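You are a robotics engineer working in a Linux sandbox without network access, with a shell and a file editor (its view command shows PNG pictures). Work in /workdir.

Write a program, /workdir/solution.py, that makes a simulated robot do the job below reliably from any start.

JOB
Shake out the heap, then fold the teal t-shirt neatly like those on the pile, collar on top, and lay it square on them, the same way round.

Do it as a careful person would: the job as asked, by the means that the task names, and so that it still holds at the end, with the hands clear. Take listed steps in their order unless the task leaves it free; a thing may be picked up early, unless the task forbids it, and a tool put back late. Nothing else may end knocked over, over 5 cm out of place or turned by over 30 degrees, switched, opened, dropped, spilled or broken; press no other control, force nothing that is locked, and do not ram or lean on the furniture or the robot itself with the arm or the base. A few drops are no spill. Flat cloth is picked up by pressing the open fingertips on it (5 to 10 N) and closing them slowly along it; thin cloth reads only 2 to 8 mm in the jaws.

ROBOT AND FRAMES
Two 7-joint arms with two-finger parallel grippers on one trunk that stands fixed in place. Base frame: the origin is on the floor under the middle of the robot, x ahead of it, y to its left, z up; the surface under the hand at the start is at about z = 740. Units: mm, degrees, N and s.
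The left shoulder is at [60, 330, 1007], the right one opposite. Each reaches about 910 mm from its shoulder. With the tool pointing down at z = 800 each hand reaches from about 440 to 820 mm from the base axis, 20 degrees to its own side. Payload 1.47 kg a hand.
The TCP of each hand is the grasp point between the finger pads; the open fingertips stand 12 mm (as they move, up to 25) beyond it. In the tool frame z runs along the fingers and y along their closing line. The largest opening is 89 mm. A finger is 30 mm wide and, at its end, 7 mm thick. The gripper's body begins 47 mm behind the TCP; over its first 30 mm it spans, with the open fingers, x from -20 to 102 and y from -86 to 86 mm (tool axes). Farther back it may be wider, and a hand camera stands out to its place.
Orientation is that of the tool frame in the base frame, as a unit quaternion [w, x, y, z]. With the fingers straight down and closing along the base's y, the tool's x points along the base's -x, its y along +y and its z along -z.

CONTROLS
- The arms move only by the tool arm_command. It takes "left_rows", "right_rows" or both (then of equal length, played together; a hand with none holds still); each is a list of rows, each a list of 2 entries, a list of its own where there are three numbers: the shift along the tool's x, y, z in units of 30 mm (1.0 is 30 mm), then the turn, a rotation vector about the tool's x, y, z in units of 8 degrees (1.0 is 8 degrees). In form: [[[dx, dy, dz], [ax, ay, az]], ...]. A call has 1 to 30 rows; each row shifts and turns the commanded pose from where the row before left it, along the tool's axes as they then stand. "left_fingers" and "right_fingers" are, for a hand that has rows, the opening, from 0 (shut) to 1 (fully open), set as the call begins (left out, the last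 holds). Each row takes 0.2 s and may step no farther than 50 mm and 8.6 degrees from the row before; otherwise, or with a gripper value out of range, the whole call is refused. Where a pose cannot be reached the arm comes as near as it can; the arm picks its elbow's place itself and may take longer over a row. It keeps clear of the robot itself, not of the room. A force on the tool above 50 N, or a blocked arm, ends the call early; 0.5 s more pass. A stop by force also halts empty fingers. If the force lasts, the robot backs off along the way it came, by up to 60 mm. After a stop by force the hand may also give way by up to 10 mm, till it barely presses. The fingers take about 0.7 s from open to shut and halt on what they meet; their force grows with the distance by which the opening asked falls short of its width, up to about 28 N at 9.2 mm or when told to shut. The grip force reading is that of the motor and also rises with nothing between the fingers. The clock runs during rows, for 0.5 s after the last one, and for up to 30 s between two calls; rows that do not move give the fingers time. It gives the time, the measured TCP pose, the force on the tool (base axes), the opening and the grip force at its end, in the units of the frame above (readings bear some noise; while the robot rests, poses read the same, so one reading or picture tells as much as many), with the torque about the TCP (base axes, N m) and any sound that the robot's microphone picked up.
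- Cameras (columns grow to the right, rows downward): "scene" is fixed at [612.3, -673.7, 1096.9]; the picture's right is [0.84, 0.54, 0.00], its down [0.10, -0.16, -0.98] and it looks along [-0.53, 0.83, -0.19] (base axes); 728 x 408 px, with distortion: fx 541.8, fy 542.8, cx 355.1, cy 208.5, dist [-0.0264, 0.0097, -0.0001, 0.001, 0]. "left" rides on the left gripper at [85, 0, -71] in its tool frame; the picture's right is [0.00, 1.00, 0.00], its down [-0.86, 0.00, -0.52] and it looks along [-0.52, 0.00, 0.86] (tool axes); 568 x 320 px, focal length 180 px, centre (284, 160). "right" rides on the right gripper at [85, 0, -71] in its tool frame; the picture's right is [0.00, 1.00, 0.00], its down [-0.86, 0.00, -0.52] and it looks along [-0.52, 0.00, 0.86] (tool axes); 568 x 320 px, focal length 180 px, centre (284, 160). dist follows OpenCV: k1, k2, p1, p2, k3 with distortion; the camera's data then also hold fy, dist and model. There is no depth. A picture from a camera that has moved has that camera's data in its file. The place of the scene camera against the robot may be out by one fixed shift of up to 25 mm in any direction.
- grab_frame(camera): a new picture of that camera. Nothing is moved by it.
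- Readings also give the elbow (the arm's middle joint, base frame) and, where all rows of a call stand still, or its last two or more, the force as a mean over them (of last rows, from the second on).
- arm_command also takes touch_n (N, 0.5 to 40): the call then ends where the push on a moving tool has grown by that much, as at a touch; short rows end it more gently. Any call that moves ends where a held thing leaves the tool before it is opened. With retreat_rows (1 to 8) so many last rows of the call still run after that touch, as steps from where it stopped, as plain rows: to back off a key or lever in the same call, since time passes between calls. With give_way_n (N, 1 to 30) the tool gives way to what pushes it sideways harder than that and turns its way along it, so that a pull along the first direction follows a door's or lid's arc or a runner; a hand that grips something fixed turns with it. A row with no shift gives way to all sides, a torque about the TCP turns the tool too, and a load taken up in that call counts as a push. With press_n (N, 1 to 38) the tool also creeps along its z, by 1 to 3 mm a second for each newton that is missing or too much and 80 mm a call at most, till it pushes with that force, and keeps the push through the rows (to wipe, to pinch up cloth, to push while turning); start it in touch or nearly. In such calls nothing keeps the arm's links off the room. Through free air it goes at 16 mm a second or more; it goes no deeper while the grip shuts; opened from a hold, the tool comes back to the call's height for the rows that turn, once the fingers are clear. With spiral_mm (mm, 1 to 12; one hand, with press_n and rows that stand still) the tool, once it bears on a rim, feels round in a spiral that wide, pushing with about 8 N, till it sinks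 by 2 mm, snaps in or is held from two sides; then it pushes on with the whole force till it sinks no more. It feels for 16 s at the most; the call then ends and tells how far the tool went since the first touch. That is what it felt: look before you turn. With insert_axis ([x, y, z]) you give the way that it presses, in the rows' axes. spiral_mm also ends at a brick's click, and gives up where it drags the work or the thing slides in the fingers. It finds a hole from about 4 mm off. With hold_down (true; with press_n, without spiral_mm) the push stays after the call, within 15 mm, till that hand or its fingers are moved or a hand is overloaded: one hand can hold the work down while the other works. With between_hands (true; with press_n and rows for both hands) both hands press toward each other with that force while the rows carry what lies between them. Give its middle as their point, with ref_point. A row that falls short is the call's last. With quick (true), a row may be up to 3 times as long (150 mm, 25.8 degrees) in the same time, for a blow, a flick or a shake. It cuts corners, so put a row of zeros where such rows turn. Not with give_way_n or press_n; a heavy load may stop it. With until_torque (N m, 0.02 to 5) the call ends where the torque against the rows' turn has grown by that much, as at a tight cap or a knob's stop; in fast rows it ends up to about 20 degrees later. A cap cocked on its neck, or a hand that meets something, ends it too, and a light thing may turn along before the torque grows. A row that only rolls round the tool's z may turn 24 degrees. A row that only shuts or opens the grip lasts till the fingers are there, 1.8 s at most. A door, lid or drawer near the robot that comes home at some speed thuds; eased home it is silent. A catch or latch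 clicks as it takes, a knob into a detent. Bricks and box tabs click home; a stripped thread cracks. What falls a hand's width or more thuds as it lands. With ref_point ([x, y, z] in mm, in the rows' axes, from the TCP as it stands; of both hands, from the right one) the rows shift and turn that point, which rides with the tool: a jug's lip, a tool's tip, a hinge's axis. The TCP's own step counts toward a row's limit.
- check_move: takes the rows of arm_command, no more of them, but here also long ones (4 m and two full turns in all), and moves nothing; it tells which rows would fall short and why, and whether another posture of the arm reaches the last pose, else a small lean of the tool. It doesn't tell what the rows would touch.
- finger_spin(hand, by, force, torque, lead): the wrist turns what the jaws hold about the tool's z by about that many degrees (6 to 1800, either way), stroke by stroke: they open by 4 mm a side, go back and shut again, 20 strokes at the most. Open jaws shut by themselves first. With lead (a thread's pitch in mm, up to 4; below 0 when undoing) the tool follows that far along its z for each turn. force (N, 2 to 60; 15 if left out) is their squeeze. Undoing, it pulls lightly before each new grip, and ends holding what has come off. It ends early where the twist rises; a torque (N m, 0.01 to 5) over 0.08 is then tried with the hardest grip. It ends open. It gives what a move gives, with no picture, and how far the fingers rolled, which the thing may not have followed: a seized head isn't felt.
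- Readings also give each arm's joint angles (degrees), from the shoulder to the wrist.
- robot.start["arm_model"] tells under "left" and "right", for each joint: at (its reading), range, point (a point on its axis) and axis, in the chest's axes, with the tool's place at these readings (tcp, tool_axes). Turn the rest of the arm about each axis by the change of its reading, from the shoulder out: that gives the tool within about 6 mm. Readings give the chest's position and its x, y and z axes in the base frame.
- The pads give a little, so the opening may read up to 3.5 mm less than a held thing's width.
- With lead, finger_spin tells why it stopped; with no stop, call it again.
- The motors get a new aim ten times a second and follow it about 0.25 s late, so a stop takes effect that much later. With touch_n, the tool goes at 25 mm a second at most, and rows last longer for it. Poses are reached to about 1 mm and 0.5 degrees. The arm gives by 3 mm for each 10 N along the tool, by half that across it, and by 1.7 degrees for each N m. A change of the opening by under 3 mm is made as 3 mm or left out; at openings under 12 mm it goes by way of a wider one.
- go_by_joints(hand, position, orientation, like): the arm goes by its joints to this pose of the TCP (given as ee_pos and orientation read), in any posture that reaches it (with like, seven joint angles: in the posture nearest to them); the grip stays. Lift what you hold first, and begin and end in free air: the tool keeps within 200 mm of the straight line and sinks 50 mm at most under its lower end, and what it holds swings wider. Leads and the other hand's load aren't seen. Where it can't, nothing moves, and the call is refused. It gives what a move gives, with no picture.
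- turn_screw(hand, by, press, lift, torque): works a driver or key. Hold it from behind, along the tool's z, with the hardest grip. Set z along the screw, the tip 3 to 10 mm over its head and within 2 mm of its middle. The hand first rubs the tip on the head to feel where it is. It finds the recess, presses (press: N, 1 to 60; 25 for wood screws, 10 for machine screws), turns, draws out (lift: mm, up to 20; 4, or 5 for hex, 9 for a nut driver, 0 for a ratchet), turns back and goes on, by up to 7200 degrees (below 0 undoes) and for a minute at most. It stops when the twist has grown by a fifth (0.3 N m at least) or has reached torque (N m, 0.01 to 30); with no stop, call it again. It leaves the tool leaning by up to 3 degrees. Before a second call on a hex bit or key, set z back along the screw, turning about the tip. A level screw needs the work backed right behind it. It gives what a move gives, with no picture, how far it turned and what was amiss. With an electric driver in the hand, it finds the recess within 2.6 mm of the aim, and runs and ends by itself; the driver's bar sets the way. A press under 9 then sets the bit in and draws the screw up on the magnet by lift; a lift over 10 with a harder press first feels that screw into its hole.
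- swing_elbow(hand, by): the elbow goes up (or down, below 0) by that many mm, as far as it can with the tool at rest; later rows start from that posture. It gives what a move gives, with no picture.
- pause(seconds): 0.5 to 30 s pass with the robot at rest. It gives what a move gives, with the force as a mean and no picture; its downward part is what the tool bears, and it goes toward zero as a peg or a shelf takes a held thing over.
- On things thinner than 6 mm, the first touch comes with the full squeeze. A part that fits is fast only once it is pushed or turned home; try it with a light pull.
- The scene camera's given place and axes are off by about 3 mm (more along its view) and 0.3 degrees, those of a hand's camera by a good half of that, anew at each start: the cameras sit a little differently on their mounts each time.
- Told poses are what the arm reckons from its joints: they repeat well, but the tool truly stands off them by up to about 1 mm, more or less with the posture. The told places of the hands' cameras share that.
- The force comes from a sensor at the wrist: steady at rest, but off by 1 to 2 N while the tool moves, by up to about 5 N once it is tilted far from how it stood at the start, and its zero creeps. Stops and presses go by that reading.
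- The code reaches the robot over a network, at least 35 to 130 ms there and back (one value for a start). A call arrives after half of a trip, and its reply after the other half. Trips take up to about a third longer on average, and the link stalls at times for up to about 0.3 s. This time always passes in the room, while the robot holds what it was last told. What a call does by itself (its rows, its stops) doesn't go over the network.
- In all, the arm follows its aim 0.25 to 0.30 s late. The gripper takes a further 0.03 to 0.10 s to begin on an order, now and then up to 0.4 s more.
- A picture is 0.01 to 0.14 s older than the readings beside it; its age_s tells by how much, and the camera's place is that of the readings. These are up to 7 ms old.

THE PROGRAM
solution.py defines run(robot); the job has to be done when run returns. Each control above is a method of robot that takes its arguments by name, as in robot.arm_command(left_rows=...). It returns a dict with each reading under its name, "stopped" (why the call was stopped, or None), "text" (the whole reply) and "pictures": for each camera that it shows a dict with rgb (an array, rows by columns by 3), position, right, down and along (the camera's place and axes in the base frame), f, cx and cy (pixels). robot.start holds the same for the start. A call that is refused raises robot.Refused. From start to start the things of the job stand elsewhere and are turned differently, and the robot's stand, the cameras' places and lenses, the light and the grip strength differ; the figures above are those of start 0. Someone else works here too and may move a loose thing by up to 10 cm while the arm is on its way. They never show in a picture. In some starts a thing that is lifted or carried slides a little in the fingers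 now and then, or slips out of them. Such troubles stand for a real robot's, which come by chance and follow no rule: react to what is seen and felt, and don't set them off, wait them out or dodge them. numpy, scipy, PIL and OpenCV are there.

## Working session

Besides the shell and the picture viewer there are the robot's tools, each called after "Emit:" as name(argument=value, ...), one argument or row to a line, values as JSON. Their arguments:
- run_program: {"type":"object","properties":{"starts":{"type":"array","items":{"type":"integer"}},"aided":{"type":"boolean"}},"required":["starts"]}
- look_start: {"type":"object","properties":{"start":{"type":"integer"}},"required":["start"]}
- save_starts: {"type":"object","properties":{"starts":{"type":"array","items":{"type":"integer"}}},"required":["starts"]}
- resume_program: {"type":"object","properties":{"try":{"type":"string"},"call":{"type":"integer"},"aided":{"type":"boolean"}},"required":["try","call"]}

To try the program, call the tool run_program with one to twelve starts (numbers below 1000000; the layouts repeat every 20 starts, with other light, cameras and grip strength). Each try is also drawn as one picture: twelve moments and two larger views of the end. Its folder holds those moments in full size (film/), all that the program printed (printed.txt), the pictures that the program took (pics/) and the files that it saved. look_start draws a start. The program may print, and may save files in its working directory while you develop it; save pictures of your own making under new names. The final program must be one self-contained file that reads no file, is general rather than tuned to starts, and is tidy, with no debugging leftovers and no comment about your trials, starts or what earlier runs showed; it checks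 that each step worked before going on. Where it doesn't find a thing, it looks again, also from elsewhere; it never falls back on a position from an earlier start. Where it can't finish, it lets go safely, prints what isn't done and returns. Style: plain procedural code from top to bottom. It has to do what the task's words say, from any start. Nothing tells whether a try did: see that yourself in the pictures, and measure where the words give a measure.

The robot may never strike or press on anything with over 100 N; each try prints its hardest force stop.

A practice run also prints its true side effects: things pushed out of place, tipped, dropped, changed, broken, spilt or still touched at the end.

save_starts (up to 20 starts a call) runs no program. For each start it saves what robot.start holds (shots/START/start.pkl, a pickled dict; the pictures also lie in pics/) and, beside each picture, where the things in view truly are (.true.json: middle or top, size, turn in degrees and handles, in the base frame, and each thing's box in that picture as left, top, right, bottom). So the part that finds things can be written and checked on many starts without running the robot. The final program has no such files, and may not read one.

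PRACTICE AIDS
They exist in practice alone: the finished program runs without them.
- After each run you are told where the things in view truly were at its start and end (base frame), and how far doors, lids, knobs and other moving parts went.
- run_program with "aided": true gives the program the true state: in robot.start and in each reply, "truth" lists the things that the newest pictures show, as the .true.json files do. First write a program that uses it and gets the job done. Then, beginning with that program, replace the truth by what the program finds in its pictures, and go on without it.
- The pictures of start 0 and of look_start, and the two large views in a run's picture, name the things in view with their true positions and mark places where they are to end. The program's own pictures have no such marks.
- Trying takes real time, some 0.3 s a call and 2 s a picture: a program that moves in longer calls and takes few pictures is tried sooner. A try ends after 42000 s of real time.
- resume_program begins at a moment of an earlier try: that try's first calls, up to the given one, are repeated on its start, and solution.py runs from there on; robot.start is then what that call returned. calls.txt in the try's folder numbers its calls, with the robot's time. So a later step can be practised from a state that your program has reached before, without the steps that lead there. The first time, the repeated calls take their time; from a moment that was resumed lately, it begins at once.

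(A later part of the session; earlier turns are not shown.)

View /workdir/v/fin020.png

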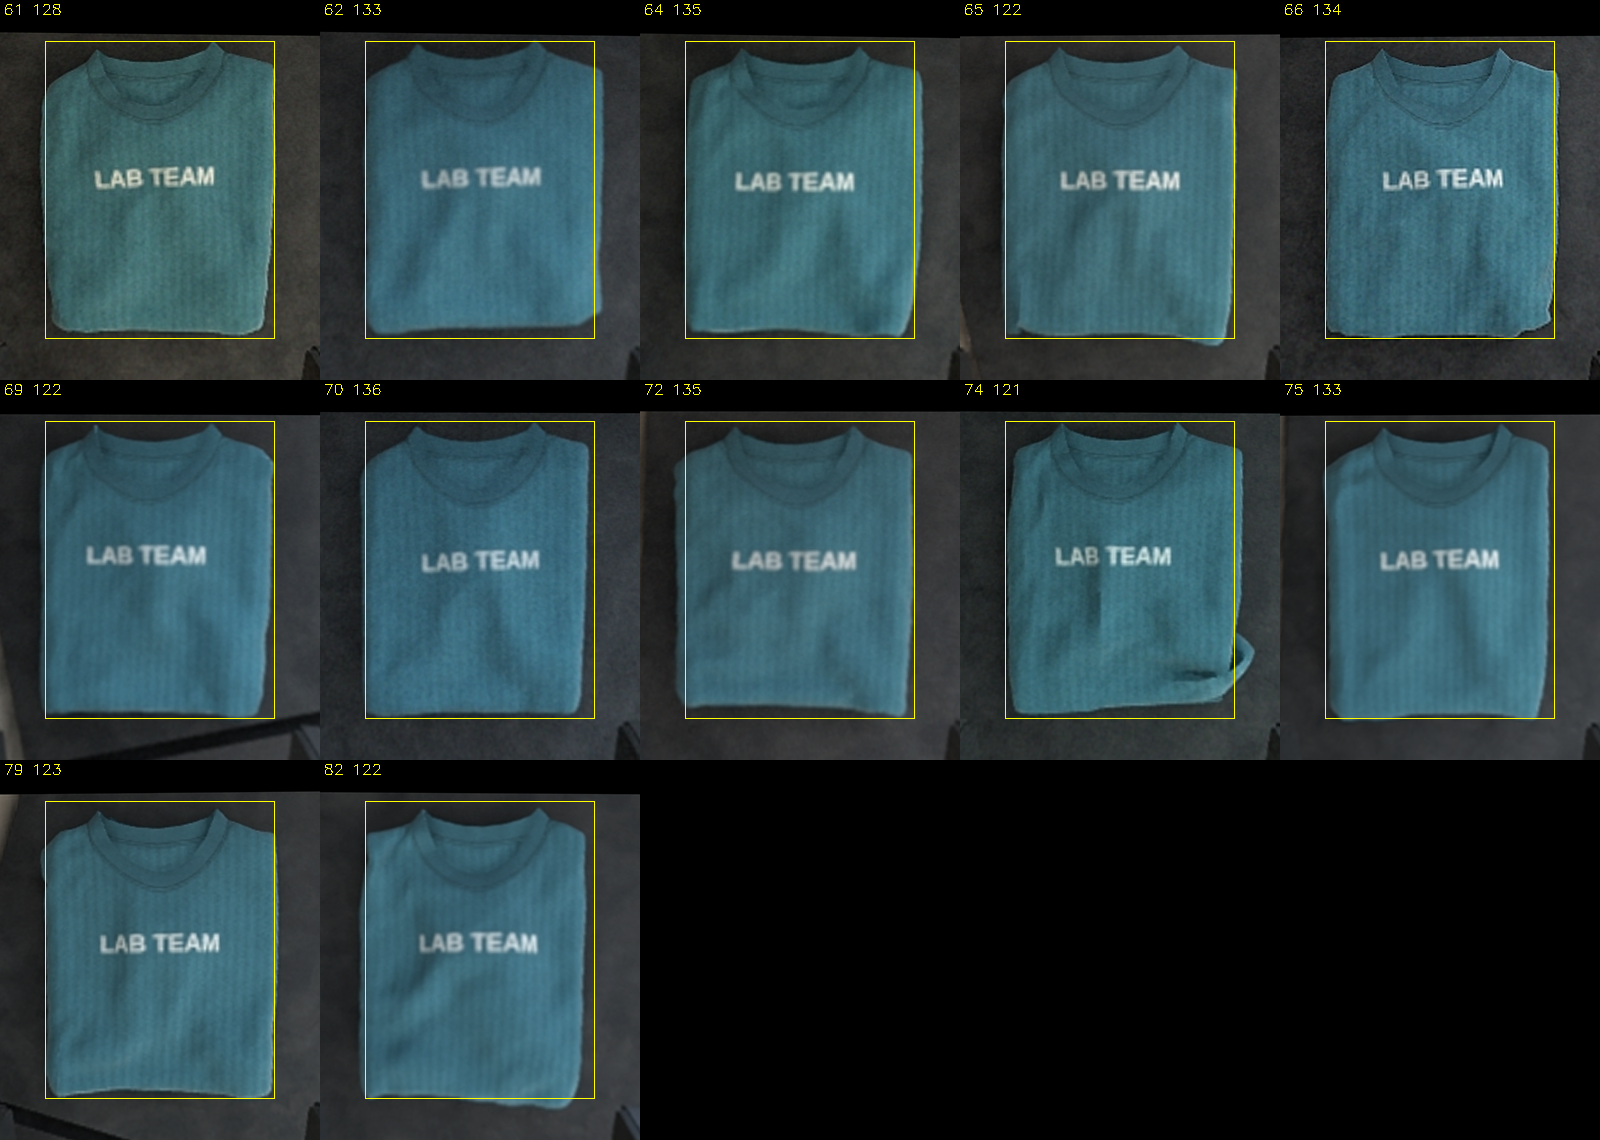

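```bash
cd /workdir && cmp solution.py dev/final019.py && echo SAME && wc -l solution.py && python3 -m py_compile solution.py && echo compiles && grep -nE "open\(|imwrite|imread|pickle|truth|note\(|json|os\." solution.py; ls; sed -n 1,330p solution.py
```

```text
SAME
749 solution.py
compiles
__pycache__
dev
pics
runs
shots
solution.py
start0
v
"""Shake out the teal t-shirt, fold it and lay it on the pile.

The shirt is hung by one end and shaken, stretched between that end and the corner that hangs lowest, and laid out
print up. It is then laid flat by its shoulders, folded across, and trailed onto the pile so that both sides go under.
Each step is checked by the fingers or the hand cameras; after a setback the shirt is shaken out afresh.
"""
import cv2
import numpy as np
from scipy.spatial.transform import Rotation, Slerp

HANDS = ("left", "right")
SHOULDER = {"left": np.array([60.0, 330.0, 1007.0]), "right": np.array([60.0, -330.0, 1007.0])}
UP = np.array([0.0, 0.0, 1.0])
TABLE = 740.0
TIP = 24.6                  # the fingertips stand this far beyond the TCP
WRIST_BACK, WRIST_IN = 271.6, 76.0   # the wrist's place from the fingertips
CELL = 3.0                  # the top view has cells of this size, from this corner on
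MAP_X, MAP_Y = 111.0, -870.0
MAP_SHAPE = (260, 460)

ROWS_PER_CALL = 10
TIME_LIMIT = 750.0          # no fresh attempt is begun after so many seconds
MOST_SETBACKS = 10

state = {}                  # the newest readings, the pile's pose and how far the job has come


class Setback(Exception):
    """A step did not work."""


def require(condition, trouble):
    if not condition:
        raise Setback(trouble)


# ---------------------------------------------------------------- geometry

def heading(angle):
    return np.array([np.cos(np.radians(angle)), np.sin(np.radians(angle)), 0.0])


def bearing(v):
    return float(np.degrees(np.arctan2(v[1], v[0])))


def wrap(angle):
    return (angle + 180.0) % 360.0 - 180.0


def spot(x, y, height=0.0):
    return np.array([x, y, TABLE + height])


def tool_axes(yaw, lean):
    """Fingers down with the camera toward yaw, then tipped toward lean by its length in degrees."""
    tipped = Rotation.from_rotvec(np.radians([lean[1], -lean[0], 0.0]))
    return (tipped * Rotation.from_euler("z", yaw, degrees=True)).as_matrix() * [1, -1, -1]


def least_tilt(hand, tip, stretch=615.0):
    """The smallest outward tilt with which the arm reaches this place. Close to the shoulder it is inward,
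    and sooner so where the left elbow would swing back into the wall."""
    offset = tip - SHOULDER[hand]
    radius = np.hypot(offset[0], offset[1])
    close = 275.0 + (hand == "left") * np.clip(-offset[1] * 0.7, 0.0, 120.0)
    tilts = np.arange(-np.clip((close - radius) * 0.3, 0.0, 30.0), 125.0, 0.5)
    sin, cos = np.sin(np.radians(tilts)), np.cos(np.radians(tilts))
    wrist = np.hypot(radius - WRIST_BACK * sin - WRIST_IN * cos, offset[2] + WRIST_BACK * cos - WRIST_IN * sin)
    return float(tilts[np.argmax(wrist <= max(stretch, wrist.min() + 6.0))])


def aim(hand, tip, yaw=None, tilt=None):
    """A target for the fingertips, as (place, yaw, lean)."""
    outward = bearing(tip - SHOULDER[hand])
    needed = least_tilt(hand, tip)
    tilt = needed if tilt is None else max(tilt, needed)
    return tip, outward if yaw is None else yaw, heading(outward) * tilt


# ------------------------------------------------------------------ motion

def remember(reply):
    for key, value in reply.items():
        if key.startswith(HANDS):
            state[key] = value
    state["t"] = reply["t"]
    return reply


def measured(hand):
    w, x, y, z = state[hand + "_orientation"]
    return np.array(state[hand + "_ee_pos"], float), Rotation.from_quat([x, y, z, w]).as_matrix()


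def stance(hand):
    """Where the hand is, as (place of the fingertips, yaw, lean)."""
    tcp, axes = measured(hand)
    lean = heading(bearing(axes[:, 2])) * np.degrees(np.arccos(np.clip(-axes[2, 2], -1.0, 1.0)))
    level = tool_axes(0.0, lean).T @ axes
    return tcp + TIP * axes[:, 2], -bearing(level[:, 0]), lean


def leg_poses(hand, start, end):
    """Closely spaced TCP poses from start to end; the wrist never rolls through the back of its range."""
    out = [bearing(target[0] - SHOULDER[hand]) for target in (start, end)]
    roll = wrap(end[1] - out[1]) + out[1] - wrap(start[1] - out[0]) - out[0]
    poses = []
    for t in np.linspace(0.0, 1.0, 13)[1:]:
        tip = start[0] + (end[0] - start[0]) * t
        lean = start[2] + (end[2] - start[2]) * t
        outward = heading(bearing(tip - SHOULDER[hand]))
        needed = least_tilt(hand, tip, 636.0)
        if needed > 0:
            lean = lean + outward * max(0.0, needed - lean @ outward)
        axes = tool_axes(start[1] + roll * t, lean)
        poses.append((tip - TIP * axes[:, 2], axes))
    return poses


def rows_through(poses):
    rows = []
    for (place, axes), (next_place, next_axes) in zip(poses, poses[1:]):
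        shift = axes.T @ (next_place - place) / 30.0
        turn = np.degrees(Rotation.from_matrix(axes.T @ next_axes).as_rotvec()) / 8.0
        rows.append([shift.tolist(), turn.tolist()])
    return rows


def spaced(paths, pace, turn_pace):
    """The hands' paths in common steps of at most so many mm and degrees."""
    steps = np.linalg.norm([rows_through(path) for path in paths.values()], axis=3).max(axis=0)
    marks = np.cumsum([0.0, *np.maximum(steps[:, 0] * 30.0 / pace, steps[:, 1] * 8.0 / turn_pace) + 1e-6])
    stops = np.linspace(0.0, marks[-1], int(np.ceil(marks[-1])) + 1)
    result = {}
    for hand, path in paths.items():
        places, axes = (np.array(part) for part in zip(*path))
        places = np.stack([np.interp(stops, marks, column) for column in places.T], axis=1)
        result[hand] = list(zip(places, Slerp(marks, Rotation.from_matrix(axes))(stops).as_matrix()))
    return result


def move(robot, legs, opening=None, touch=None):
    """Play legs of (targets by hand, mm a row); a leg without targets rests that many rows."""
    hands = [h for h in HANDS if any(h in targets for targets, _ in legs)]
    quick = any(pace > 48 for _, pace in legs)
    here = {h: stance(h) for h in hands}
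    pose = {h: measured(h) for h in hands}
    rows = {h: [] for h in hands}
    for targets, pace in legs:
        paths = {h: [pose[h]] + (leg_poses(h, here[h], targets[h]) if h in targets else 12 * [pose[h]]) for h in hands}
        paths = spaced(paths, pace, np.clip(pace / 5.0, 12.0, 24.0) if quick else 8.4)
        for h in hands:
            rows[h] += rows_through(paths[h]) if targets else pace * [[[0.0] * 3, [0.0] * 3]]
            here[h], pose[h] = targets.get(h, here[h]), paths[h][-1]
    count = len(rows[hands[0]])
    for part in np.array_split(np.arange(count), np.ceil(count / ROWS_PER_CALL)):
        call = {h + "_rows": [rows[h][i] for i in part] for h in hands}
        if opening is not None:
            call.update({h + "_fingers": opening for h in hands})
        if quick:
            call["quick"] = True
        if touch:
            call["touch_n"] = touch
        reply = remember(robot.arm_command(**call))
        if reply["stopped"]:
            require(touch, reply["stopped"])
            return
    require(all(np.linalg.norm(measured(h)[0] - pose[h][0]) < 45.0 for h in hands), "a hand fell short of its place")


def set_fingers(robot, hands, opening):
    """Open or shut the fingers while the hands stay in place but for a slight rub."""
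    rub = [[[side * 1.5 / 30.0, 0.0, 0.0], [0.0] * 3] for side in (1, -1, -1, 1)]
    call = {hand + "_rows": rub for hand in hands}
    call.update({hand + "_fingers": opening for hand in hands})
    remember(robot.arm_command(**call))


def carry(robot, hands, legs, touch=None):
    move(robot, legs, touch=touch)
    require(holding(hands), "the cloth left the fingers")


def shifted(hands, shift):
    """Targets that keep the hands as they stand, moved by shift."""
    targets = {}
    for hand in hands:
        tip, yaw, lean = stance(hand)
        targets[hand] = (tip + shift, yaw, lean)
    return targets


def pair(middle, toward_left, span, yaws):
    """Targets for both hands, span apart about middle, the left one toward that bearing."""
    half = heading(toward_left) * span / 2.0
    return {"left": aim("left", middle + half, yaws[0]), "right": aim("right", middle - half, yaws[1])}


def holding(hands):
    return all(0.8 < state[hand + "_opening"] < 22.0 for hand in hands)


def pinch_target(hand, place, yaw):
    """Both fingertips on the surface; far out, the hand tips about its closing line only."""
    tilt = least_tilt(hand, place, 630.0)
    if tilt == 0.0:
        return place, yaw, np.zeros(3)
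    outward = bearing(place - SHOULDER[hand])
    skew = (yaw - outward + 90.0) % 180.0 - 90.0
    kept = np.clip(skew, -35.0, 35.0)
    tilt /= np.cos(np.radians(kept))
    return place + UP * 15.0 * np.sin(np.radians(abs(tilt))), yaw + kept - skew, heading(outward + kept) * tilt


def pinch(robot, grips, opening=0.45, feel=False):
    """Press the open fingertips on the cloth at {hand: (place, yaw)} and shut them; wider after a miss."""
    ends = {hand: pinch_target(hand, place, yaw) for hand, (place, yaw) in grips.items()}
    for width, rises in ((opening, (130.0, 22.0)), (0.75, (50.0, 22.0))):
        above, near = ({h: (tip + UP * (rise + 25.0 * feel), yaw, lean) for h, (tip, yaw, lean) in ends.items()}
                       for rise in rises)
        move(robot, [(above, 110), (near, 60)], width)
        move(robot, [(ends, 12)], touch=6.0 if feel else None)
        set_fingers(robot, ends, 0.0)
        ends = {hand: end for hand, end in ends.items() if not holding([hand])}
        if not ends:
            return
    raise Setback("the fingers caught no cloth")


def release(robot, hands):
    if hands:
        set_fingers(robot, hands, 0.3)


def tauten(robot, most):
    """Part the hands slowly until the cloth between them pulls, and give their span."""
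    left, right = stance("left"), stance("right")
    span = np.linalg.norm(left[0] - right[0])
    half = (left[0] - right[0]) / span * (most - span) / 2.0
    apart = {"left": (left[0] + half,) + left[1:], "right": (right[0] - half,) + right[1:]}
    carry(robot, HANDS, [(apart, 10)], touch=3.0)
    return np.linalg.norm(stance("left")[0] - stance("right")[0])


# -------------------------------------------------------------- perception

def hidden_by_gripper(shape, opening):
    mask = np.zeros(shape, np.uint8)
    wedge = np.array([(0.77 * opening - 8, 168), (0.77 * opening + 22, 168), (opening + 55, 222),
                      (opening + 135, 272), (230, 320), (0, 320), (0, 272), (opening - 12, 272),
                      (0.9 * opening - 12, 235)])
    for side in (1, -1):
        cv2.fillPoly(mask, [(wedge * [side, 1] + [shape[1] / 2, 0]).astype(np.int32)], 1)
    return mask


def map_points():
    return np.stack(np.meshgrid(MAP_X + CELL * np.arange(MAP_SHAPE[0]), MAP_Y + CELL * np.arange(MAP_SHAPE[1]),
                                indexing="ij"), axis=-1)


def flatten(picture, opening, height):
    """A picture laid on the level plane at that height: its colours, and where it shows that plane."""
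    rays = np.dstack([map_points(), np.full(MAP_SHAPE, TABLE + height)]) - picture["position"]
    depth = np.maximum(rays @ picture["along"], 1.0)
    u = (picture["cx"] + picture["f"] * (rays @ picture["right"]) / depth).astype(np.float32)
    v = (picture["cy"] + picture["f"] * (rays @ picture["down"]) / depth).astype(np.float32)
    rgb = cv2.GaussianBlur(np.asarray(picture["rgb"], np.float32), (0, 0), 0.7)
    clear = 1 - hidden_by_gripper(rgb.shape[:2], opening)
    clear[[0, -1]] = clear[:, [0, -1]] = 0
    return cv2.remap(rgb, u, v, cv2.INTER_LINEAR), cv2.remap(clear, u, v, cv2.INTER_NEAREST) > 0


def top_view(shots, height=5.0):
    """Maps of the teal cloth (1 cloth, -1 bare, 0 unseen) and of the white print on it."""
    cloth, bare, white = (np.zeros(MAP_SHAPE, bool) for _ in range(3))
    for picture, opening in shots:
        rgb, seen = flatten(picture, opening, height)
        red, green, blue = np.log(rgb + 4.0).transpose(2, 0, 1)
        teal = ((2 * green - red - blue > 0.2) & (green - red > 0.23)).astype(np.uint8)
        teal = cv2.morphologyEx(teal, cv2.MORPH_OPEN, np.ones((3, 3), np.uint8))
        outlines, _ = cv2.findContours(teal, cv2.RETR_EXTERNAL, cv2.CHAIN_APPROX_SIMPLE)
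        solid = cv2.drawContours(np.zeros_like(teal), [c for c in outlines if cv2.contourArea(c) > 60], -1, 1, -1) > 0
        if solid.any():
            inner = cv2.erode(solid.astype(np.uint8), np.ones((5, 5), np.uint8)) > 0
            white |= inner & seen & (red > np.median(red[solid]) + 0.55) & (green - red < 0.3)
        cloth |= solid
        bare |= seen & ~solid
    return np.where(bare, -1.0, cloth).astype(np.float32), white


def shoot(robot, hands):
    return [(robot.grab_frame(camera=hand)["pictures"][hand], state[hand + "_opening"]) for hand in hands]


def at_pose(pose, along, left, height=0.0):
    """The point so far along and to the left of a pose (x, y, bearing)."""
    return spot(pose[0], pose[1], height) + heading(pose[2]) * along + heading(pose[2] + 90.0) * left


def outline(*chains):
    """Points every 12 mm along chains of (along, left) that run anticlockwise, with outward normals."""
    points, normals = [], []
    for chain in chains:
        for a, b in zip(np.array(chain[:-1], float), np.array(chain[1:], float)):
            length = np.linalg.norm(b - a)
            count = max(1, round(length / 12.0))
            points += [a + (b - a) * (i + 0.5) / count for i in range(count)]
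            normals += [np.array([b[1] - a[1], a[0] - b[0]]) / length] * count
    return np.array(points), np.array(normals)


def fit_outline(view, shape, guess, reach, swing):
    """The pose near guess at which the shape lies on the cloth's edge, and how much of it does."""
    points, normals = shape
    best, match = np.array(guess, float), 0.0
    for blur, shifts, turns in ((12.0, np.arange(-reach, reach + 1, 10.0), np.arange(-swing, swing + 1, 3.0)),
                                (5.0, np.arange(-12.0, 13.0, 2.0), np.arange(-3.0, 3.1, 0.75))):
        soft = cv2.GaussianBlur(view, (0, 0), blur / CELL)
        offsets = np.stack(np.meshgrid(shifts, shifts), axis=-1).reshape(-1, 1, 2) + best[:2]
        found = []
        for turn in best[2] + turns:
            axes = np.array([heading(turn)[:2], heading(turn + 90.0)[:2]])
            sides = []
            for side in (-1.5, 1.5):
                cells = (((points + side * blur * normals) @ axes + offsets - [MAP_X, MAP_Y]) / CELL).astype(np.float32)
                sides.append(cv2.remap(soft, cells[..., 1], cells[..., 0], cv2.INTER_LINEAR))
            scores = (sides[0] - sides[1]).mean(axis=1) / 1.73
            found.append((scores.max(), *offsets[scores.argmax(), 0], turn))
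```

```bash
cd /workdir && sed -n 330,749p solution.py
```

```text
            found.append((scores.max(), *offsets[scores.argmax(), 0], turn))
        match, best = max(found)[0], np.array(max(found)[1:])
    return best, float(match)


def blobs(mask):
    """The points of each connected patch, largest first."""
    count, labels = cv2.connectedComponents(mask.astype(np.uint8))
    points = map_points()
    return sorted((points[labels == i] for i in range(1, count)), key=len, reverse=True)


def in_frame(points, pose):
    return (points - pose[:2]) @ np.array([heading(pose[2])[:2], heading(pose[2] + 90.0)[:2]]).T


def end_of(patch, direction, inset=28.0):
    """A place just inside the end of the patch that lies farthest in that direction."""
    depth = patch @ direction[:2]
    rim = patch[depth > depth.max() - 6.0]
    end = rim[np.linalg.norm(rim - rim.mean(axis=0), axis=1).argmin()]
    inward = patch[np.linalg.norm(patch - end, axis=1) < 2.2 * inset].mean(axis=0) - end
    return spot(*(end + inward / max(np.linalg.norm(inward), 1e-6) * inset))


def extent(view, place, direction):
    """How far from place the cloth goes on in that direction."""
    steps = np.arange(0.0, 600.0, CELL)
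    cells = ((place[:2] + np.outer(steps, direction[:2]) - [MAP_X, MAP_Y]) / CELL).astype(np.float32)
    values = cv2.remap(view, cells[None, :, 1], cells[None, :, 0], cv2.INTER_NEAREST)[0]
    return float(steps[np.argmax(values <= 0)])


# ----------------------------------------------------------------- looking

PILE_LENGTH, PILE_WIDTH, PILE_HEIGHT = 372.0, 286.0, 40.0
PILE_SHAPE = outline([(170, 77), (143, 137), (-175, 137), (-175, -137), (143, -137), (170, -77), (152, 0), (170, 77)])
# The shirt's own frame starts between the tips of its collar and heads away from its hem.
COLLAR_SHAPE = outline([(-60, -200), (-20, -105), (3, -77), (-11, -50), (-16, 0),
                        (-11, 50), (3, 77), (-20, 105), (-60, 200)])
PRINT_ALONG = -171.0
LEFT_SLEEVE = (-172.0, 365.0)


def find_pile(shots):
    """Keep the pose of the pile's top shirt, heading toward its collar, whenever it is seen well."""
    view, _ = top_view(shots, PILE_HEIGHT)
    if "pile" in state:
        fits = [fit_outline(view, PILE_SHAPE, state["pile"], 120.0, 24.0)]
    else:
        wide = cv2.distanceTransform((view > 0).astype(np.uint8), cv2.DIST_L2, 5) * CELL > 105.0
        fits = [fit_outline(view, PILE_SHAPE, (*patch.mean(axis=0), turn), 90.0, 87.0)
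                for patch in blobs(wide)[:3] for turn in (0.0, 180.0)]
    pose, match = max(fits, key=lambda fit: fit[1], default=(None, 0.0))
    if match > 0.45:
        state["pile"] = np.array([pose[0], pose[1], wrap(pose[2])])
    return match > 0.45


def near_pile(points, margin):
    limits = [PILE_LENGTH / 2 + margin + 10.0, PILE_WIDTH / 2 + margin]
    return (np.abs(in_frame(points, state["pile"])) < limits).all(axis=-1)


def shirt_view(shots):
    """Maps of the loose shirt and its print, with the pile blanked out."""
    view, white = top_view(shots)
    view = np.where(near_pile(map_points(), 25.0), np.minimum(view, 0), view)
    return view, white & (view > 0)


def shirt_patch(view):
    patches = blobs(view > 0)
    require(patches and len(patches[0]) > 300, "the shirt is not in sight")
    return patches[0]


def pose_by_print(white, expected):
    """The shirt's pose as its print tells it, heading as nearly as expected as can be; None if no print shows."""
    words = blobs(cv2.dilate(white.astype(np.uint8), np.ones((9, 9), np.uint8)))
    if not words or len(words[0]) < 450:
        return None
    middle = words[0].mean(axis=0)
    line = np.linalg.svd(words[0] - middle, full_matrices=False)[2][0]
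    turn = expected + (bearing(line) - expected) % 180.0 - 90.0
    return np.array([*(middle - heading(turn)[:2] * PRINT_ALONG), turn])


def find_collar(view, white):
    """The shirt's pose if its print is up and its collar and shoulders lie free, else None."""
    guess = pose_by_print(white, 0.0)
    if guess is None:
        return None
    collar, match = fit_outline(view, COLLAR_SHAPE, guess, 20.0, 6.0)
    return collar if match > 0.65 else None


def free_corner(view):
    """The sharp corner on the far side of the laid-out shirt, as a rule a sleeve; None if there is none."""
    points = map_points()
    sharp = cv2.GaussianBlur(view, (0, 0), 40.0 / CELL) < -0.3
    corners = points[(view > 0) & sharp & (points[..., 0] > 440.0)]
    return spot(*corners[np.argmax(corners @ heading(35.0)[:2])]) if len(corners) else None


def lookout(hand):
    """A target from which the hand's camera sees its half of the table."""
    return aim(hand, spot(440, 190, 470), 0.0, 15.0) if hand == "left" else aim(hand, spot(460, -330, 485), 0.0, 17.0)


def overhead(place, height, yaw):
    """A target from which the hand's camera looks down on that place."""
    return spot(*place[:2], height) - heading(yaw) * 57.0, yaw, heading(yaw) * 15.0


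def go_to_lookout(robot, hand):
    """Go there by the joints, into the upright posture that keeps the elbow off the wall."""
    tip, yaw, lean = lookout(hand)
    axes = tool_axes(yaw, lean)
    x, y, z, w = Rotation.from_matrix(axes).as_quat().tolist()
    turn = abs(bearing(tip - SHOULDER[hand]))
    try:
        remember(robot.go_by_joints(hand=hand, position=(tip - TIP * axes[:, 2]).tolist(), orientation=[w, x, y, z],
                                    like=[turn, -21, 0, 98, 0, 88, turn]))
    except robot.Refused:
        move(robot, [({hand: lookout(hand)}, 60)])


def survey(robot):
    """Draw both hands off the cloth and map the table with their cameras."""
    low = [hand for hand in HANDS if stance(hand)[0][2] < TABLE + 180.0]
    if low:
        move(robot, [(shifted(low, UP * 130.0), 60)])
    if min(state[hand + "_opening"] for hand in HANDS) < 80.0:
        set_fingers(robot, HANDS, 1.0)
    for hand in HANDS:
        go_to_lookout(robot, hand)
    shots = shoot(robot, HANDS)
    if not find_pile(shots[:1]):
        move(robot, [({"left": overhead((560.0, 150.0), 440.0, -20.0)}, 80)])
        shots += shoot(robot, ["left"])
        find_pile(shots[2:])
        go_to_lookout(robot, "left")
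    require("pile" in state, "the pile is not in sight")
    return shirt_view(shots)


# ------------------------------------------------------------- shaking out

def find_shirt(robot):
    """Maps of the loose shirt, taken from right above it; other places are tried if it does not show."""
    patches = blobs(survey(robot)[0] > 0)
    for middle in [patch.mean(axis=0) for patch in patches[:1]] + [(450.0, -550.0), (450.0, -100.0), (650.0, -330.0)]:
        move(robot, [({"right": overhead(np.clip(middle, [400.0, -600.0], [650.0, -80.0]), 380.0, 0.0)}, 100)])
        view, white = shirt_view(shoot(robot, ["right"]))
        if (view > 0).sum() > 1500:
            break
    return view, white


def take_end(robot, view, white, wanted):
    """Pinch an end with the right hand: the one nearest to the wanted place if there is one, else the left
    sleeve if the print tells it, else the one that sticks out most."""
    patch, collar = shirt_patch(view), pose_by_print(white, 0.0)
    middle = spot(*patch.mean(axis=0))
    ends = [end_of(patch, heading(angle), 20.0) for angle in range(0, 360, 15)]
    ends = [end for end in ends if 215.0 < np.linalg.norm((end - SHOULDER["right"])[:2]) < 790.0 and end[0] > 195.0
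            and all(np.linalg.norm(end - missed) > 50.0 for missed in state["missed"])]
    require(ends, "no end of the shirt is within reach")
    if wanted is None and collar is not None and len(patch) > 12000:
        wanted = at_pose(collar, *LEFT_SLEEVE)
    if wanted is None:
        place = max(ends, key=lambda end: np.linalg.norm(end - middle))
    else:
        place = min(ends, key=lambda end: np.linalg.norm(end - wanted))
    outward = bearing(place - SHOULDER["right"])
    state["missed"].append(place)
    yaw = outward + np.clip(wrap(bearing(place - middle) - outward), -150.0, 150.0)
    pinch(robot, {"right": (place, yaw)}, feel=True)
    state["missed"].clear()


def hang_and_trail(robot):
    """Shake the shirt from the right hand and trail it onto the table; gives the corner that hung lowest."""
    top = aim("right", spot(430, -60, 900))
    dip = (top[0] - UP * 125.0,) + top[1:]
    carry(robot, ["right"], [(shifted(["right"], UP * 120.0), 60),
                             ({"right": aim("right", spot(450, -230, 520))}, 100), ({"right": top}, 100)])
    carry(robot, ["right"], 2 * [({"right": dip}, 140), ({}, 1), ({"right": top}, 140), ({}, 2)])
    watch = (spot(400, -70, 330), -80.0, heading(-80.0) * 38.0)
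    carry(robot, ["right"], [({"right": aim("right", spot(430, -60, 830))}, 60),
                             ({"right": aim("right", spot(430, -380, 615))}, 65),
                             ({"right": aim("right", spot(430, -690, 400)), "left": watch}, 65)])
    return end_of(shirt_patch(shirt_view(shoot(robot, ["left"]))[0]), heading(90.0), 22.0)


def lay_diagonal(robot, corner):
    """Take the corner with the left hand, stretch the shirt and trail it onto the table toward the robot."""
    yaws = (-60.0, -45.0)
    pinch(robot, {"left": (corner, yaws[0])})
    carry(robot, HANDS, [(shifted(["left"], UP * 110.0), 60), (pair(spot(560, -200, 560), 90.0, 640.0, yaws), 90)])
    span = min(tauten(robot, 830.0) - 18.0, 780.0)
    y = 180.0 - span / 2.0
    start, touch, low, lower, last = (pair(spot(x, y, height), 90.0, span, yaws)
                                      for x, height in ((775, 515), (775, 485), (385, 110), (220, 40), (215, 22)))
    lower["left"] = last["left"] = (spot(325, 160, 105), yaws[0], heading(150.0) * 15.0)
    carry(robot, HANDS, [(start, 70)])
    carry(robot, HANDS, [(touch, 45), (low, 55), (lower, 45), (last, 20)])
    release(robot, HANDS)


def shake_out(robot, wanted):
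    """Hang the shirt by an end and lay it out, till it lies print up with its shoulders free; gives its pose.
    Each further round takes the free sleeve, which lies flat, and so turns the shirt over."""
    view, white = find_shirt(robot)
    while state["t"] < TIME_LIMIT:
        take_end(robot, view, white, wanted)
        corner = hang_and_trail(robot)
        require(np.linalg.norm((corner - SHOULDER["left"])[:2]) < 810.0, "the shirt is not held by an end")
        lay_diagonal(robot, corner)
        view, white = survey(robot)
        collar = find_collar(view, white)
        if collar is not None and -59.0 < collar[2] < 20.0 and not near_pile(at_pose(collar, -80.0, 185.0)[:2], 60.0):
            return view, collar
        wanted = free_corner(view)
    raise Setback("the shirt does not come open")


# ----------------------------------------------------------------- folding

FOLDED_LENGTH = 369.0
FOLD_ROLL = 16.0            # the cross fold comes to lie this far beyond the line that is pinched
WORK_Y = -335.0
BOTH_HALVES = 5.3           # the least opening of fingers that hold both halves of the shirt
# The hands' way over the pile, as (to the left of its middle, height, turn): to the right till the right side lies
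# under, then to the left so that the other side trails under too.
Z_PATH = [(20.0, 462.0, 0.0), (-175.0, 267.0, 4.0), (-80.0, 185.0, 3.0), (25.0, 65.0, 1.0), (112.0, 25.0, 0.0)]


def lay_flat(robot, view, collar):
    """Hang the shirt by both shoulders and lay it print up, collar away from the robot; gives its pose."""
    forward = heading(collar[2])
    places = [at_pose(collar, -130.0, left) for left in (185.0, -177.0)]
    places = [place + forward * np.clip(extent(view, place, forward) - inset, 30.0, 75.0)
              for place, inset in zip(places, (27.0, 23.0))]
    pinch(robot, {hand: (place, collar[2]) for hand, place in zip(HANDS, places)})
    turn, middle = collar[2], (places[0] + places[1]) / 2.0
    span = np.linalg.norm(places[0] - places[1]) - 30.0
    yaws = np.array([stance(hand)[1] for hand in HANDS])
    hang = 655.0 + in_frame(middle[:2], collar)[0]
    way = ((middle + [0, 20, 110], 0.0), (spot(480, WORK_Y - 20, 400), 0.6), (spot(440, WORK_Y, hang + 110), 1.0),
           (spot(295, WORK_Y, hang + 30), 1.0))
    legs = [(pair(place, 90.0 + turn * (1 - done), span, yaws - turn * done), 65) for place, done in way]
    carry(robot, HANDS, legs + [({}, 4)])
    path = [(295, hang), (215, hang - 80), (305, hang - 135), (hang + 85, 90), (hang + 140, 25)]
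    carry(robot, HANDS, [(pair(spot(x, WORK_Y, height), 90.0, span, yaws - turn), 48) for x, height in path])
    release(robot, HANDS)
    view, white = survey(robot)
    collar = pose_by_print(white, 0.0)
    require(collar is not None and abs(collar[2]) < 15.0, "the shirt does not lie flat")
    return view, collar


def fold_across(robot, view, collar):
    """Lift the shirt by its middle and trail it onto the table, the lower half under the upper."""
    middle, left = at_pose(collar, FOLD_ROLL - FOLDED_LENGTH, 0.0), heading(collar[2] + 90.0)
    widths = [extent(view, middle, way) for way in (left, -left)]
    require(min(widths) > 150.0, "the shirt does not lie flat")
    places = [middle + way * min(width - 28.0, 215.0) for way, width in zip((left, -left), widths)]
    pinch(robot, {hand: (place, collar[2] - 90.0) for hand, place in zip(HANDS, places)})
    span, middle = np.linalg.norm(places[0] - places[1]) - 4.0, (places[0] + places[1]) / 2.0
    yaws = (-90.0, -90.0)
    carry(robot, HANDS, [(pair(middle + UP * 100.0, collar[2] + 90.0, span, yaws), 50),
                         (pair(spot(500, WORK_Y, 415), 90.0, span, yaws), 70)])
    span = tauten(robot, span + 45.0) - 8.0
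    path = [(705, 408, 48), (685, 368, 40), (620, 330, 45), (405, 85, 48), (303, 30, 40), (295, 16, 20)]
    legs = [(pair(spot(x, WORK_Y, height), 90.0, span, yaws), pace) for x, height, pace in path]
    carry(robot, HANDS, legs[:1] + [({}, 1)])
    carry(robot, HANDS, legs[1:])
    release(robot, HANDS)


def measure_halved(robot):
    """The pose of the shirt that is folded across, set square to its fold, and its length."""
    view, white = survey(robot)
    collar = find_collar(view, white)
    require(collar is not None, "the collar does not lie free")
    sleeve = max(extent(view, at_pose(collar, along, 0.0), heading(collar[2] + 90.0)) for along in (-140, -180, -220))
    require(sleeve > 258.0, "the left sleeve is caught between the layers")
    lefts = np.linspace(-140.0, 140.0, 9)
    lengths = [250.0 + extent(view, at_pose(collar, -250.0, left), heading(collar[2] + 180.0)) for left in lefts]
    slope, length = np.polyfit(lefts, lengths, 1)
    skew = np.degrees(np.arctan(slope))
    require(abs(length - FOLDED_LENGTH) < 16.0 and abs(skew) < 7.0, "the first fold is crooked")
    return collar + [0.0, 0.0, 0.8 * skew], length


def side_pair(pose, along, span, left, height, turn=0.0):
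    """Targets on a line along the pose, the left hand toward the collar; both lean away from the wall."""
    far, near = (at_pose(pose, along, left, height) + heading(pose[2] + turn) * side * span / 2.0 for side in (1, -1))
    tip, yaw, lean = aim("left", far, pose[2])
    return {"left": (tip, yaw, lean + heading(90.0) * np.clip((far[1] - 365.0) * 0.5, 0.0, 25.0)),
            "right": aim("right", near, pose[2], np.clip(near[1] * 0.14, 0.0, 42.0))}


def fold_sides_onto_pile(robot, collar, length):
    """Hang the shirt by its left fold line and lay it on the pile, so that both sides go under."""
    far, near, fold_line = -90.0 - 2.0 * (length - FOLDED_LENGTH), 34.0 - length, 133.0
    pinch(robot, {"left": (at_pose(collar, far, fold_line), collar[2]),
                  "right": (at_pose(collar, near, fold_line), collar[2])}, 0.6)
    if state["left_opening"] < BOTH_HALVES:
        far -= 25.0
        release(robot, ["left"])
        pinch(robot, {"left": (at_pose(collar, far, fold_line), collar[2])}, 0.6)
    require(state["left_opening"] > BOTH_HALVES, "the lower half is not in the fingers")
    span, middle, pile = far - near - 3.0, (far + near) / 2.0, state["pile"]
    along = middle + length / 2.0
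    carry(robot, HANDS, [(side_pair(collar, middle, span, 70.0, 200.0), 70),
                         (side_pair(collar, middle, span, fold_line, 535.0), 70)])
    state["on pile"] = True
    legs = [(side_pair(pile, along, span, left, PILE_HEIGHT + height, turn), 40) for left, height, turn in Z_PATH]
    carry(robot, HANDS, legs[:1] + [({}, 5)])
    carry(robot, HANDS, legs[1:])
    release(robot, HANDS)
    move(robot, [(shifted(HANDS, UP * 60.0), 40)])


def pat_flat(robot):
    """Press both side folds down with the fingertips, and draw the hands off."""
    pile = state["pile"]
    for left in (118.0, -118.0):
        above, near, down = (side_pair(pile, -55.0, 205.0, left, PILE_HEIGHT + height) for height in (85, 40, 5))
        move(robot, [(above, 70), (near, 40)])
        move(robot, [(down, 10)], touch=10.0)
        move(robot, [(above, 30)])
    move(robot, [(side_pair(pile, -55.0, 205.0, -100.0, 250.0), 80)])
    move(robot, [({"right": aim("right", spot(380, -120, 300))}, 110)])


def check_on_pile(robot):
    """Look down on the pile: the print must be where the others have it, and nothing may jut out."""
    pile = state["pile"]
    move(robot, [({"right": lookout("right"), "left": overhead(pile, 350.0, pile[2])}, 110)], 1.0)
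    view, white = top_view(shoot(robot, ["left"]), PILE_HEIGHT + 18.0)
    collar = pose_by_print(white, pile[2])
    require(collar is not None, "the print does not show on the pile")
    offset = in_frame(at_pose(collar, PRINT_ALONG, 0.0)[:2], pile) - [8.0, 0.0]
    require(np.abs(offset).max() < 22.0 and abs(collar[2] - pile[2]) < 8.0, "the shirt does not lie square")
    for turn, half, reach in ((90.0, PILE_WIDTH / 2, (-150, 125)), (-90.0, PILE_WIDTH / 2, (-150, 125)),
                              (180.0, PILE_LENGTH / 2, (-125, 125)), (0.0, PILE_LENGTH / 2, (-125, 125))):
        starts = [at_pose(pile, *((step, 0.0) if turn % 180.0 else (0.0, step))) for step in np.linspace(*reach, 21)]
        edge = np.array([extent(view, place, heading(pile[2] + turn)) for place in starts])
        straight = turn == 0.0 or edge.max() - np.median(edge) < 17.0
        require(straight and edge.max() < half + 22.0, "some of the shirt juts out")


# -------------------------------------------------------------------- job

def take_off_pile(robot):
    """Unless enough of the shirt hangs off the pile for the right hand to take, lift it a little with the left:
    at the edge that it hangs over, or else by the back of its collar."""
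    view, _ = survey(robot)
    beside, pile = map_points()[view > 0], state["pile"]
    if (np.linalg.norm(beside - SHOULDER["right"][:2], axis=1) < 720.0).sum() < 1500:
        place = (146.0, 0.0)
        if len(beside) > 1500:
            place = np.clip(in_frame(beside.mean(axis=0), pile), (-146.0, -90.0), (146.0, 90.0))
        pinch(robot, {"left": (at_pose(pile, *place, PILE_HEIGHT), pile[2])}, feel=True)
        carry(robot, ["left"], [(shifted(["left"], UP * 90.0), 60)])


def put_down(robot):
    """Trail what is held in the air onto the free table and let go; gives the place of the end that hung lowest."""
    aloft = [hand for hand in HANDS if holding([hand]) and stance(hand)[0][2] > TABLE + 50.0]
    release(robot, [hand for hand in HANDS if hand not in aloft[-1:]])
    if not aloft:
        return None
    move(robot, [(shifted(["right"], UP * 40.0), 60), ({"right": aim("right", spot(380, -600, 500))}, 80)])
    if aloft[-1] == "right":
        move(robot, [(shifted(["left"], UP * 90.0), 60)])
        go_to_lookout(robot, "left")
        path = [(430, -100, 640), (430, -130, 480), (430, -560, 90), (430, -600, 40)]
    else:
        path = [(450, 100, 780), (400, -290, 740), (400, -280, 680), (420, -30, 430), (430, -10, 200), (430, -10, 40)]
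    hand = aloft[-1]
    move(robot, [({hand: aim(hand, spot(*place), stance(hand)[1])}, 65) for place in path])
    release(robot, [hand])
    return spot(430.0, 400.0 if hand == "right" else -900.0)


def run(robot):
    state.clear()
    state.update({"missed": [], "on pile": False})
    remember(robot.start)
    troubles, lowest = [], None
    while len(troubles) < MOST_SETBACKS and state["t"] + (200.0 if state["on pile"] else 0.0) < TIME_LIMIT:
        try:
            if troubles:
                print("Starting over:", troubles[-1])
                if state["on pile"] and not any(holding([hand]) for hand in HANDS):
                    take_off_pile(robot)
                state["on pile"] = False
                lowest = put_down(robot)
            view, collar = shake_out(robot, lowest)
            view, collar = lay_flat(robot, view, collar)
            fold_across(robot, view, collar)
            collar, length = measure_halved(robot)
            fold_sides_onto_pile(robot, collar, length)
            pat_flat(robot)
            check_on_pile(robot)
            print("The shirt lies folded on the pile.")
            return
        except (Setback, robot.Refused) as trouble:
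            troubles.append(str(trouble))
    print("Not done: the shirt is not folded neatly on the pile;", troubles[-1])
    try:
        put_down(robot)
        survey(robot)
    except (Setback, robot.Refused) as trouble:
        print("The hands could not be drawn off:", trouble)
```

```bash
cd /workdir; ls runs | tail -30; cat dev/vary.py
```

```text
018_start49
018_start52
018_start53
018_start54
018_start55
018_start59
019_start10008
019_start1001
019_start11013
019_start12003
019_start2002
019_start3007
019_start4010
019_start5011
019_start6016
019_start7017
019_start8018
019_start9000
020_start61
020_start62
020_start64
020_start65
020_start66
020_start69
020_start70
020_start72
020_start74
020_start75
020_start79
020_start82


def vary(k):
    import os
    n = int(os.getcwd().split("_start")[1].split("_")[0]) if "_start" in os.getcwd() else k
    DEV.update(early=125, late=300, crease=n in (64, 66, 72, 75, 62, 70, 5))
    log("vary", n, "crease" if DEV["crease"] else "plain")


def tops(label):
    r = DEV["spy"].grab_frame(camera="scene")
    log("NOTE", state.get("t"), "tops", label, [(t["top_z"], t["centre"][2]) for t in r.get("truth", []) if "lab" in t["name"]])


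def pat(robot, targets):
    move(robot, [(targets(70.0), 70), (targets(35.0), 40)])
    move(robot, [(targets(3.0), 10)], touch=10.0)
    move(robot, [(targets(70.0), 40)])


plain_across, plain_measure, plain_sides = fold_across, measure_halved, fold_sides_onto_pile


def fold_across(robot, view, collar):
    plain_across(robot, view, collar)
    if DEV["crease"]:
        move(robot, [(shifted(HANDS, UP * 60.0), 40)])
        tops("halved")
        for shift in (0.0, 67.0, -67.0):
            pat(robot, lambda h: pair(spot(295, WORK_Y + shift, h), 90.0, 266.0, (-90.0, -90.0)))
        tops("creased")


def pat_flat(robot):
    pile = state["pile"]
    tops("laid")
    for left in (118.0, -118.0):
        above, near, down = (side_pair(pile, -55.0, 205.0, left, PILE_HEIGHT + height) for height in (85, 40, 5))
        move(robot, [(above, 70), (near, 40)])
        move(robot, [(down, 10)], touch=10.0)
        move(robot, [(above, 30)])
    tops("four")
    for i, places in enumerate((((107, -122), (-97, -122)), ((107, 122), (-167, 45)), ((-25, 122), (-167, -45)), ((-95, 122), (-27, -122)))):
        pat(robot, lambda h: {hand: side_pair(pile, along, 0.0, left, PILE_HEIGHT + 2.0 + h)[hand] for hand, (along, left) in zip(HANDS, places)})
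        if i == 1:
            tops("eight")
    tops("twelve")
    move(robot, [(shifted(HANDS, UP * 100.0), 80)])
    move(robot, [({"right": aim("right", spot(380, -160, 300))}, 110)])
    DEV["forced"] = "done"


main_setback = note


def note(*a):
    main_setback(*a)
    if a[0] == "setback":
        raise Enough()
```

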